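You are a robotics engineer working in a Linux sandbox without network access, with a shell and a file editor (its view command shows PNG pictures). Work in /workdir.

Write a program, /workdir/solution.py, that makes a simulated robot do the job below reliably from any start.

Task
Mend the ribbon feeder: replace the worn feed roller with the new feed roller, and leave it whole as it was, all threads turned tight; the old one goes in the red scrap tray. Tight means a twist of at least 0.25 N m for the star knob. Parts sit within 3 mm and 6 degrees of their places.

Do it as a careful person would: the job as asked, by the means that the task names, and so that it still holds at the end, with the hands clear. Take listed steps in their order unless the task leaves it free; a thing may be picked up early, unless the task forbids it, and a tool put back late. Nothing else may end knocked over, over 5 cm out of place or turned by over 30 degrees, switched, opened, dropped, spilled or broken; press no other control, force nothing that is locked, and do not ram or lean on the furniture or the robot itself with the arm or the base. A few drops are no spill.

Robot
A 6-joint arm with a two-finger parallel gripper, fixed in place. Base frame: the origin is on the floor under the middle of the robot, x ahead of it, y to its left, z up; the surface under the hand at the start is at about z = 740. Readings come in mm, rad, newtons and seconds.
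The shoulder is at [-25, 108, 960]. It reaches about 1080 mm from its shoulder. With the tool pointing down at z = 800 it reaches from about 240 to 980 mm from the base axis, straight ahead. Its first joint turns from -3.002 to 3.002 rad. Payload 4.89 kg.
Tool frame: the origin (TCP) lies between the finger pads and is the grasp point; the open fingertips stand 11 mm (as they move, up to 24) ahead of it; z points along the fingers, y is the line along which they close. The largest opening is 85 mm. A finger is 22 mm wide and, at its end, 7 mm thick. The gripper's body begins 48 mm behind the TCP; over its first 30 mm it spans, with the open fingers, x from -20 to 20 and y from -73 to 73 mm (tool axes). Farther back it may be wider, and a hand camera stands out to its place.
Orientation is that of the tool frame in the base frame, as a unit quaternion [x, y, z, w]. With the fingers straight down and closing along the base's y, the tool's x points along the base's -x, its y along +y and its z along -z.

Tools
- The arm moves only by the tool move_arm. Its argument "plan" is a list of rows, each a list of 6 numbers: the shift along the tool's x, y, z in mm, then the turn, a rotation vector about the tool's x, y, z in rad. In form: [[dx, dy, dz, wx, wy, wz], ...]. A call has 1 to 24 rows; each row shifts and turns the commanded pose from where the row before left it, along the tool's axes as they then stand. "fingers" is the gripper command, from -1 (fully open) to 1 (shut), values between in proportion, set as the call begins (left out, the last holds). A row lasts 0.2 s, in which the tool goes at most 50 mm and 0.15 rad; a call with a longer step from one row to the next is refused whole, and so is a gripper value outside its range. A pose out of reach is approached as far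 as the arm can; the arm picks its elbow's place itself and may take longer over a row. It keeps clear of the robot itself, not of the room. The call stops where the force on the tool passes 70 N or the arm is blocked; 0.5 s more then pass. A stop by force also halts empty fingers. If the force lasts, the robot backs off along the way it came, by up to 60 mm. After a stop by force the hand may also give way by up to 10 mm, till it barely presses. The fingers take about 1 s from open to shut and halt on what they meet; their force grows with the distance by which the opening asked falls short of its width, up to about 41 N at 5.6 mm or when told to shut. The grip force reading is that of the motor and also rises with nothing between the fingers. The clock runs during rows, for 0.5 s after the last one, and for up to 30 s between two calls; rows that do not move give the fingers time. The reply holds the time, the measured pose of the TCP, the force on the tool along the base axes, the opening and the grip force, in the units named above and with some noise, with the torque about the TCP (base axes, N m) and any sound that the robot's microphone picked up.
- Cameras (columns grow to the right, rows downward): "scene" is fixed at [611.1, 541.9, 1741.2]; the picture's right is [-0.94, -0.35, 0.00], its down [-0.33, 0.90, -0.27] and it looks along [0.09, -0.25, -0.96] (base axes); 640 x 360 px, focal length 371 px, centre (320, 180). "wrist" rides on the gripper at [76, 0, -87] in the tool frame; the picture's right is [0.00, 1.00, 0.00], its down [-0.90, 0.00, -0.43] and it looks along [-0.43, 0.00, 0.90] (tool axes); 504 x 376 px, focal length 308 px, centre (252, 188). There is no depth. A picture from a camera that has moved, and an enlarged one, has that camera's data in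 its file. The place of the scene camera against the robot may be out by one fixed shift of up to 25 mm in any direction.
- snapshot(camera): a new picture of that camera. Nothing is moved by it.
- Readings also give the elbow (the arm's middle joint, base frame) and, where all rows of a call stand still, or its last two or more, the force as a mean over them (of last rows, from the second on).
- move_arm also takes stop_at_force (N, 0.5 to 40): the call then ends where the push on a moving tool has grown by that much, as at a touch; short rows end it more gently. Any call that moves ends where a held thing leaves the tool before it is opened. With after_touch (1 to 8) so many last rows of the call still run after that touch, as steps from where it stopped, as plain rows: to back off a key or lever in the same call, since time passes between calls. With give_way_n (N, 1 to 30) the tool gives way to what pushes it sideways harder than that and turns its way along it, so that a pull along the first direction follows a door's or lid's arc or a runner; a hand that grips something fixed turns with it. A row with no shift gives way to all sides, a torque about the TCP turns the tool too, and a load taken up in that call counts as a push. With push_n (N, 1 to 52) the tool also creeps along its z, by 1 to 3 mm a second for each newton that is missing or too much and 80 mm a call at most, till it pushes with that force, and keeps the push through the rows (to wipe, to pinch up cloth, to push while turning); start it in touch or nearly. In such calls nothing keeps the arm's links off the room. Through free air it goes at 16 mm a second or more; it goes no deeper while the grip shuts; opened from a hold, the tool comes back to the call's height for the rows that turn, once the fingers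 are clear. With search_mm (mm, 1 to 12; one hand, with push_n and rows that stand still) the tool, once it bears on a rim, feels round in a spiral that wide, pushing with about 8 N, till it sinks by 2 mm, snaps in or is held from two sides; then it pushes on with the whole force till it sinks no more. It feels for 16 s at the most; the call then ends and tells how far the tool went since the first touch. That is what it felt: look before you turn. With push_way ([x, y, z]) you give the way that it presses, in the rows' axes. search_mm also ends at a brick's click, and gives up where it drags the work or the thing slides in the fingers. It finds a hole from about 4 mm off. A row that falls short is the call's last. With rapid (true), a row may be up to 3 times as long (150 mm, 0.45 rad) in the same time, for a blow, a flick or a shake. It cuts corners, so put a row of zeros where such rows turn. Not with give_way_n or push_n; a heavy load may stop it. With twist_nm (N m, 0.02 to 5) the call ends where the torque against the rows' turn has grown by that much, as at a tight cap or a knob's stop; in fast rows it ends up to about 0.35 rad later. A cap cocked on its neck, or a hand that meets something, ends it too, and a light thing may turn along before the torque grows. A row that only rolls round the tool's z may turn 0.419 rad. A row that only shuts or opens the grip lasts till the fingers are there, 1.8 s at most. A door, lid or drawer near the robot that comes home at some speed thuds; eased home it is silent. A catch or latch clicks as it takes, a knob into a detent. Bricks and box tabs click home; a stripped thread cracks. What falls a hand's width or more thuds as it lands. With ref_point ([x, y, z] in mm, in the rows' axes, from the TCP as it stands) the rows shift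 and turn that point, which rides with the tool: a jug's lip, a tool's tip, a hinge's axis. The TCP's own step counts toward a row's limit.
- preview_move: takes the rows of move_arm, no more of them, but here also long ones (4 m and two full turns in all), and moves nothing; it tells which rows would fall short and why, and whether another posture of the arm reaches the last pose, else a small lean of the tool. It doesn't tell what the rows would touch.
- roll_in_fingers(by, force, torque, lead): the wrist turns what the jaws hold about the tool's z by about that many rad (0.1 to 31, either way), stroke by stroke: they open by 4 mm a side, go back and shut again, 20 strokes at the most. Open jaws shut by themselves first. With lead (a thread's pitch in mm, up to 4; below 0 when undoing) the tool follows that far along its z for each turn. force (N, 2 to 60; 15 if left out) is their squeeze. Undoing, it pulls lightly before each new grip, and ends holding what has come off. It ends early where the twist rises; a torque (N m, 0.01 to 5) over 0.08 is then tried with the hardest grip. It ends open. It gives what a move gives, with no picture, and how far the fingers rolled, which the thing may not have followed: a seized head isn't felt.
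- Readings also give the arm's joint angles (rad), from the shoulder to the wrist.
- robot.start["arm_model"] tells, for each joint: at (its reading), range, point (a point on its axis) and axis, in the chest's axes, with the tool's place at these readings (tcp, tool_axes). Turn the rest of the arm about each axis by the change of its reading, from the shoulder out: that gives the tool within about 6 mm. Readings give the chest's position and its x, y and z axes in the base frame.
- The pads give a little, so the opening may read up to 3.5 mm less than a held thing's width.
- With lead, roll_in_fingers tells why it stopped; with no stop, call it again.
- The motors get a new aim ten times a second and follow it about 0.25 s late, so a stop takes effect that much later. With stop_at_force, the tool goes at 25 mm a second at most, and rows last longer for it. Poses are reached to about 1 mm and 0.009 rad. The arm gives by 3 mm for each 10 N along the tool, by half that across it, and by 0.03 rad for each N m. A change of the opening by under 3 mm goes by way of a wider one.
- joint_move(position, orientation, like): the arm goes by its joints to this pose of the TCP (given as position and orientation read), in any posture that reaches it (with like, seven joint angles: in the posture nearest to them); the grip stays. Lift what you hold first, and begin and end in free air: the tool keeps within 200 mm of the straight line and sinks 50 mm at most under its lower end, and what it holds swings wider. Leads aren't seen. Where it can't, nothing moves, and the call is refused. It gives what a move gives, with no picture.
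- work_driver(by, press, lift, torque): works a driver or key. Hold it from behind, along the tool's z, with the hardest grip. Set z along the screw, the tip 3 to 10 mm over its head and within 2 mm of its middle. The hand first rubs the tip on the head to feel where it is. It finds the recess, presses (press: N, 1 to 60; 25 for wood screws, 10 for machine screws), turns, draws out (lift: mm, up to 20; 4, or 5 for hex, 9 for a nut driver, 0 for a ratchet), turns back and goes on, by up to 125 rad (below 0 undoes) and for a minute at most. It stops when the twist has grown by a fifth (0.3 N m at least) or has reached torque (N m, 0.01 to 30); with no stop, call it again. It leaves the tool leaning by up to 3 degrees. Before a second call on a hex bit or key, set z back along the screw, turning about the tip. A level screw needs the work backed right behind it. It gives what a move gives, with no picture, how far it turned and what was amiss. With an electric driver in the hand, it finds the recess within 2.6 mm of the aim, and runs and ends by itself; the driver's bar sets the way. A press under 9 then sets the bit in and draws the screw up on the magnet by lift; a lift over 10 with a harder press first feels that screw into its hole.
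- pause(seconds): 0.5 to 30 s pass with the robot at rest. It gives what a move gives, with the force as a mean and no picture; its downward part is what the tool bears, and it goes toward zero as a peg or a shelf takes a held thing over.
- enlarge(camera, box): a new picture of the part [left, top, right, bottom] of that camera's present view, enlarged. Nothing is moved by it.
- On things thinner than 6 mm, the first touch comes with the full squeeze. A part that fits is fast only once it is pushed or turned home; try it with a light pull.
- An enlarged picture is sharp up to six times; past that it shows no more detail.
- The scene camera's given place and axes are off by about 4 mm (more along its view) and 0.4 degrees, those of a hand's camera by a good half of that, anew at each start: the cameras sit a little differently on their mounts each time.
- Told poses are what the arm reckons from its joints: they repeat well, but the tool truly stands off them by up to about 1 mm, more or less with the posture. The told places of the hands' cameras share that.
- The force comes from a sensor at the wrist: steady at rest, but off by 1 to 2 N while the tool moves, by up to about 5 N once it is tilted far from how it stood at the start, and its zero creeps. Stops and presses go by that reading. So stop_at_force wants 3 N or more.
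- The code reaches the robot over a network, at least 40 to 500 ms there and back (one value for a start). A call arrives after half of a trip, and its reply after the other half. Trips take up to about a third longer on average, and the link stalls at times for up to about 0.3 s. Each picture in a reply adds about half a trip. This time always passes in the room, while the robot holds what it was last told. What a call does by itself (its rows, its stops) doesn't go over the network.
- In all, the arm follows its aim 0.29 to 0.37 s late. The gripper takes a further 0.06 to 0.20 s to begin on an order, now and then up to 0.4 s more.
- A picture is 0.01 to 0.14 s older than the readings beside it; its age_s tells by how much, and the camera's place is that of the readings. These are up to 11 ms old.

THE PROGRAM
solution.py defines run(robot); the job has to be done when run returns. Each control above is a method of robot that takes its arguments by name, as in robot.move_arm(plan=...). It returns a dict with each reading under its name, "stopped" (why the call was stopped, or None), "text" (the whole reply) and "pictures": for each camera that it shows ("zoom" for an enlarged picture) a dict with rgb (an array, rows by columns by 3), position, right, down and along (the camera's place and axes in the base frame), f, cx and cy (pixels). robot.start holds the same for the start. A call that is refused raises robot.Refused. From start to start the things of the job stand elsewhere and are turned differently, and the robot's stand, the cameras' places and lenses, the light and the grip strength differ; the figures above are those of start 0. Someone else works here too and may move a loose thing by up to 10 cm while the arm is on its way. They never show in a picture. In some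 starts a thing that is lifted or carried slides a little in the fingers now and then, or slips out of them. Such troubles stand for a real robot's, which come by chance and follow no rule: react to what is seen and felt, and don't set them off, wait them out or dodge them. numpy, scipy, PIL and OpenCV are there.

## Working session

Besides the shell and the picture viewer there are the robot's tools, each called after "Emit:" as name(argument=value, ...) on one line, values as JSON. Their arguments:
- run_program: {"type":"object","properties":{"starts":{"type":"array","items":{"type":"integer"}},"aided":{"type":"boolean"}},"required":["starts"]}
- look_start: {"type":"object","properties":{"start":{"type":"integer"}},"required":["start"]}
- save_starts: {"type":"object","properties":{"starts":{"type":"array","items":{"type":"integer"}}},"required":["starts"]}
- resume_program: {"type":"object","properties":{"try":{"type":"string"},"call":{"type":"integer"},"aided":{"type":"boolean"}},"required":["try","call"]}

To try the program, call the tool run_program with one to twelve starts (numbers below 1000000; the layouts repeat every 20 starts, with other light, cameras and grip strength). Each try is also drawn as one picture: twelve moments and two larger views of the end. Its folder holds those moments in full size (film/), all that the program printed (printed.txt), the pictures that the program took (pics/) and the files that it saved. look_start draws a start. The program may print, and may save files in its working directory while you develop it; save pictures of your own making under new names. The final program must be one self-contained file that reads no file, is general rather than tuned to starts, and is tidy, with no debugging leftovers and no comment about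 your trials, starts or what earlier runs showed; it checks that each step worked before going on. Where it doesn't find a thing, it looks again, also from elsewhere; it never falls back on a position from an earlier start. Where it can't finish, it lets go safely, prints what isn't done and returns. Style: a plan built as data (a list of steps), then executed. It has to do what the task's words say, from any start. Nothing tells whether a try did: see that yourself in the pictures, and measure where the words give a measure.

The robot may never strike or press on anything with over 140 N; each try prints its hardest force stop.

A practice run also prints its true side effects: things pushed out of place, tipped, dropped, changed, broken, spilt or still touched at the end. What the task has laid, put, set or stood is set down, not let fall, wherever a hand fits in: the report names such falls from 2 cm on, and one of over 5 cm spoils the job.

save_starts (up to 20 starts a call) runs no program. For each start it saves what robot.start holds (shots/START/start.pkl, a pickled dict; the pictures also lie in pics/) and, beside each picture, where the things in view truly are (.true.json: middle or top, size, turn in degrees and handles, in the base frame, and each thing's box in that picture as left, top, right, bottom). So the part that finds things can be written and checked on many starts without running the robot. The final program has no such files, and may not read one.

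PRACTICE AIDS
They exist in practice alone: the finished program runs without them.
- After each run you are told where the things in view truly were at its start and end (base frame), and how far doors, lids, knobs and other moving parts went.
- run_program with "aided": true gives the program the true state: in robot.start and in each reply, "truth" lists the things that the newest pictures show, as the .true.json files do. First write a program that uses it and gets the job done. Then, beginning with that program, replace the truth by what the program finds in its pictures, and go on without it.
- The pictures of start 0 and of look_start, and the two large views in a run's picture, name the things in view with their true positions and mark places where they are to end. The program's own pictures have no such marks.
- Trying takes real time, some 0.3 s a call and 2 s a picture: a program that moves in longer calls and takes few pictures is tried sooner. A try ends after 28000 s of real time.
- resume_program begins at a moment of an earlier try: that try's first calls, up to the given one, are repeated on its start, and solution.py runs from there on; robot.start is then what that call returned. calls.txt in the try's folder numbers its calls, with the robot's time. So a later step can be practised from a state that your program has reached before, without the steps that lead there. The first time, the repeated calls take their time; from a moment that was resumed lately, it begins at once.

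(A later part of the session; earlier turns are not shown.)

Emit:
run_program(starts=[8212,8313,8414,8515,8616,8717,8818,8919])

```text
start 8212: the program ran to its end; ended at 476 s after 254 calls; force stops 0; side effects: none; picture: runs/043_start8212/film.png
truly, at the start (base frame, mm): new feed roller middle [683.0, 145.0, 757.0], turned 65.0 degrees; roller bridge middle [730.0, 320.0, 800.0], turned -90.0 degrees; star knob middle [730.0, 260.0, 819.0], turned -90.0 degrees; worn feed roller middle [730.0, 337.0, 773.0], turned -90.0 degrees; red scrap tray top [700.0, 605.0, 744.0], turned -90.0 degrees
truly, at the end (base frame, mm): new feed roller middle [730.0, 337.0, 773.0], turned 155.0 degrees; roller bridge middle [730.0, 321.0, 800.0], turned -90.0 degrees; star knob middle [730.0, 260.0, 819.0], turned -141.0 degrees; worn feed roller middle [701.0, 606.0, 761.0], turned -90.0 degrees; red scrap tray top [700.0, 605.0, 744.0], turned -90.0 degrees; leaflet middle [1051.0, 327.0, 873.0], turned -78.0 degrees
done: find the feeder
done: unscrew the star knob and set it aside
done: lift off the bridge and set it aside
done: put the worn roller in the scrap tray
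done: put the new roller on the shaft
done: put the bridge back on its pins
done: screw the star knob back on
done: tighten the star knob

start 8313: the program ran to its end; ended at 516 s after 261 calls; force stops 0; side effects: none; picture: runs/043_start8313/film.png
truly, at the start (base frame, mm): new feed roller middle [620.0, 389.0, 757.0], turned 117.0 degrees; roller bridge middle [730.0, 370.0, 800.0], turned -90.0 degrees; star knob middle [730.0, 310.0, 819.0], turned -90.0 degrees; worn feed roller middle [730.0, 387.0, 773.0], turned -90.0 degrees; red scrap tray top [700.0, 655.0, 744.0], turned -90.0 degrees
truly, at the end (base frame, mm): new feed roller middle [730.0, 387.0, 773.0], turned -177.0 degrees; roller bridge middle [730.0, 370.0, 800.0], turned -90.0 degrees; star knob middle [730.0, 310.0, 819.0], turned -134.0 degrees; worn feed roller middle [701.0, 636.0, 761.0], turned -90.0 degrees; red scrap tray top [700.0, 655.0, 744.0], turned -90.0 degrees; leaflet middle [994.0, 521.0, 873.0], turned -84.0 degrees
done: find the feeder
done: unscrew the star knob and set it aside
done: lift off the bridge and set it aside
done: put the worn roller in the scrap tray
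done: put the new roller on the shaft
done: put the bridge back on its pins
done: screw the star knob back on
done: tighten the star knob

start 8414: the program ran to its end; ended at 510 s after 258 calls; force stops 0; side effects: none; picture: runs/043_start8414/film.png
truly, at the start (base frame, mm): new feed roller middle [585.0, 34.0, 757.0], turned -28.0 degrees; roller bridge middle [730.0, 220.0, 800.0], turned -90.0 degrees; star knob middle [730.0, 160.0, 819.0], turned -90.0 degrees; worn feed roller middle [730.0, 237.0, 773.0], turned -90.0 degrees; red scrap tray top [700.0, 505.0, 744.0], turned -90.0 degrees
truly, at the end (base frame, mm): new feed roller middle [730.0, 236.0, 773.0], turned 56.0 degrees; roller bridge middle [731.0, 220.0, 800.0], turned -90.0 degrees; star knob middle [730.0, 160.0, 819.0], turned -149.0 degrees; worn feed roller middle [700.0, 505.0, 761.0], turned -90.0 degrees; red scrap tray top [700.0, 505.0, 744.0], turned -90.0 degrees; leaflet middle [984.0, 185.0, 873.0], turned -70.0 degrees
done: find the feeder
done: unscrew the star knob and set it aside
done: lift off the bridge and set it aside
done: put the worn roller in the scrap tray
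done: put the new roller on the shaft
done: put the bridge back on its pins
done: screw the star knob back on
done: tighten the star knob

start 8515: the program ran to its end; ended at 560 s after 277 calls; force stops 0; side effects: none; picture: runs/043_start8515/film.png
truly, at the start (base frame, mm): new feed roller middle [596.0, -89.0, 757.0], turned -57.0 degrees; roller bridge middle [630.0, 220.0, 800.0], turned -90.0 degrees; star knob middle [630.0, 160.0, 819.0], turned -90.0 degrees; worn feed roller middle [630.0, 237.0, 773.0], turned -90.0 degrees; red scrap tray top [600.0, 505.0, 744.0], turned -90.0 degrees; scrap tray middle [600.0, 505.0, 755.0], turned -90.0 degrees
truly, at the end (base frame, mm): new feed roller middle [630.0, 236.0, 773.0], turned -133.0 degrees; roller bridge middle [630.0, 220.0, 800.0], turned -90.0 degrees; star knob middle [630.0, 160.0, 819.0], turned -85.0 degrees; worn feed roller middle [599.0, 506.0, 761.0], turned -90.0 degrees; red scrap tray top [600.0, 505.0, 744.0], turned -90.0 degrees; leaflet middle [913.0, 390.0, 873.0], turned -85.0 degrees
done: find the feeder
done: unscrew the star knob and set it aside
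lift off the bridge and set it aside: the part slipped out of the fingers
done: lift off the bridge and set it aside
done: put the worn roller in the scrap tray
done: put the new roller on the shaft
done: put the bridge back on its pins
screw the star knob back on: the star knob is no longer where it was
done: screw the star knob back on
done: tighten the star knob

start 8616: the program ran to its end; ended at 627 s after 276 calls; force stops 0; side effects: none; picture: runs/043_start8616/film.png
truly, at the start (base frame, mm): new feed roller middle [612.0, 64.0, 757.0], turned -33.0 degrees; roller bridge middle [730.0, 270.0, 800.0], turned -90.0 degrees; star knob middle [730.0, 210.0, 819.0], turned -90.0 degrees; worn feed roller middle [730.0, 287.0, 773.0], turned -90.0 degrees; red scrap tray top [700.0, 555.0, 744.0], turned -90.0 degrees
truly, at the end (base frame, mm): new feed roller middle [730.0, 287.0, 773.0], turned 57.0 degrees; roller bridge middle [731.0, 271.0, 800.0], turned -90.0 degrees; star knob middle [730.0, 210.0, 819.0], turned -146.0 degrees; worn feed roller middle [700.0, 557.0, 761.0], turned -90.0 degrees; red scrap tray top [700.0, 555.0, 744.0], turned -90.0 degrees; leaflet middle [1063.0, 292.0, 873.0], turned -100.0 degrees
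done: find the feeder
done: unscrew the star knob and set it aside
done: lift off the bridge and set it aside
done: put the worn roller in the scrap tray
done: put the new roller on the shaft
put the bridge back on its pins: the bridge is no longer where it was
done: put the bridge back on its pins
done: screw the star knob back on
done: tighten the star knob

start 8717: the program ran to its end; ended at 522 s after 264 calls; force stops 0; side effects: none; picture: runs/043_start8717/film.png
truly, at the start (base frame, mm): new feed roller middle [721.0, 70.0, 757.0], turned -21.0 degrees; roller bridge middle [780.0, 320.0, 800.0], turned -90.0 degrees; star knob middle [780.0, 260.0, 819.0], turned -90.0 degrees; worn feed roller middle [780.0, 337.0, 773.0], turned -90.0 degrees; red scrap tray top [750.0, 605.0, 744.0], turned -90.0 degrees
truly, at the end (base frame, mm): new feed roller middle [780.0, 337.0, 773.0], turned 63.0 degrees; roller bridge middle [781.0, 320.0, 800.0], turned -90.0 degrees; star knob middle [780.0, 260.0, 819.0], turned -142.0 degrees; worn feed roller middle [750.0, 586.0, 761.0], turned -90.0 degrees; red scrap tray top [750.0, 605.0, 744.0], turned -90.0 degrees; leaflet middle [1116.0, 232.0, 873.0], turned -74.0 degrees
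done: find the feeder
done: unscrew the star knob and set it aside
done: lift off the bridge and set it aside
done: put the worn roller in the scrap tray
done: put the new roller on the shaft
done: put the bridge back on its pins
done: screw the star knob back on
done: tighten the star knob

start 8818: the program ran to its end; ended at 505 s after 256 calls; force stops 0; side effects: none; picture: runs/043_start8818/film.png
truly, at the start (base frame, mm): new feed roller middle [617.0, 91.0, 757.0], turned -44.0 degrees; roller bridge middle [630.0, 270.0, 800.0], turned -90.0 degrees; star knob middle [630.0, 210.0, 819.0], turned -90.0 degrees; worn feed roller middle [630.0, 287.0, 773.0], turned -90.0 degrees; red scrap tray top [600.0, 555.0, 744.0], turned -90.0 degrees; scrap tray middle [600.0, 555.0, 755.0], turned -90.0 degrees
truly, at the end (base frame, mm): new feed roller middle [630.0, 287.0, 773.0], turned 44.0 degrees; roller bridge middle [630.0, 270.0, 800.0], turned -90.0 degrees; star knob middle [630.0, 210.0, 819.0], turned -148.0 degrees; worn feed roller middle [599.0, 555.0, 761.0], turned -90.0 degrees; red scrap tray top [600.0, 555.0, 744.0], turned -90.0 degrees; leaflet middle [903.0, 312.0, 873.0], turned -75.0 degrees
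done: find the feeder
done: unscrew the star knob and set it aside
done: lift off the bridge and set it aside
done: put the worn roller in the scrap tray
done: put the new roller on the shaft
done: put the bridge back on its pins
done: screw the star knob back on
done: tighten the star knob

start 8919: the program ran to its end; ended at 577 s after 275 calls; force stops 0; side effects: none; picture: runs/043_start8919/film.png
truly, at the start (base frame, mm): new feed roller middle [533.0, -465.0, 757.0], turned -153.0 degrees; roller bridge middle [630.0, -430.0, 800.0], turned -90.0 degrees; star knob middle [630.0, -490.0, 819.0], turned -90.0 degrees; worn feed roller middle [630.0, -413.0, 773.0], turned -90.0 degrees; red scrap tray top [600.0, -145.0, 744.0], turned -90.0 degrees; scrap tray middle [600.0, -145.0, 755.0], turned -90.0 degrees
truly, at the end (base frame, mm): new feed roller middle [630.0, -413.0, 773.0], turned 105.0 degrees; roller bridge middle [630.0, -430.0, 800.0], turned -90.0 degrees; star knob middle [630.0, -490.0, 819.0], turned -79.0 degrees; worn feed roller middle [601.0, -144.0, 761.0], turned -90.0 degrees; red scrap tray top [600.0, -145.0, 744.0], turned -90.0 degrees; leaflet middle [907.0, -477.0, 873.0], turned -92.0 degrees
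done: find the feeder
done: unscrew the star knob and set it aside
done: lift off the bridge and set it aside
done: put the worn roller in the scrap tray
done: put the new roller on the shaft
done: put the bridge back on its pins
screw the star knob back on: the star knob is no longer where it was
done: screw the star knob back on
done: tighten the star knob
```

View /workdir/runs/042_start7808/film.png

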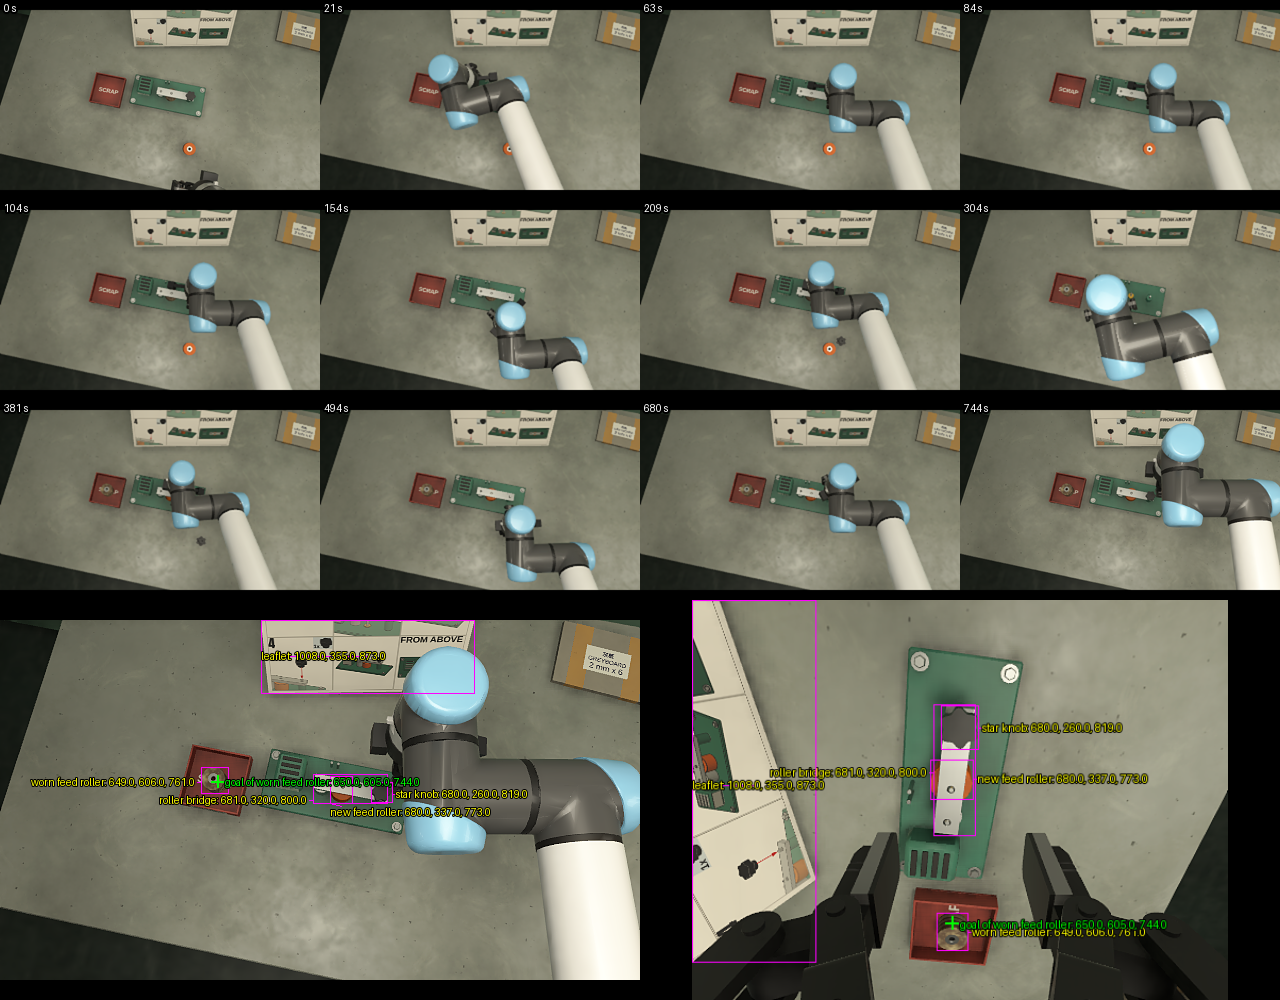

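```bash
cd /workdir && md5sum solution.py runs/042_start7808/solution.py runs/043_start8919/solution.py; grep -c "slipped" runs/04[23]_*/printed.txt | grep -v ":0"; echo; grep -l "no longer" runs/04[23]_*/printed.txt; echo; grep -l "NOT DONE\|met something" runs/04[23]_*/printed.txt | wc -l
```

```text
f4444f8c052296d70b791764cbc3a076  solution.py
f4444f8c052296d70b791764cbc3a076  runs/042_start7808/solution.py
f4444f8c052296d70b791764cbc3a076  runs/043_start8919/solution.py
runs/042_start7000/printed.txt:2
runs/042_start7505/printed.txt:1
runs/042_start7808/printed.txt:2
runs/042_start8111/printed.txt:2
runs/043_start8515/printed.txt:1

runs/042_start7101/printed.txt
runs/042_start7404/printed.txt
runs/043_start8515/printed.txt
runs/043_start8616/printed.txt
runs/043_start8919/printed.txt

0
```

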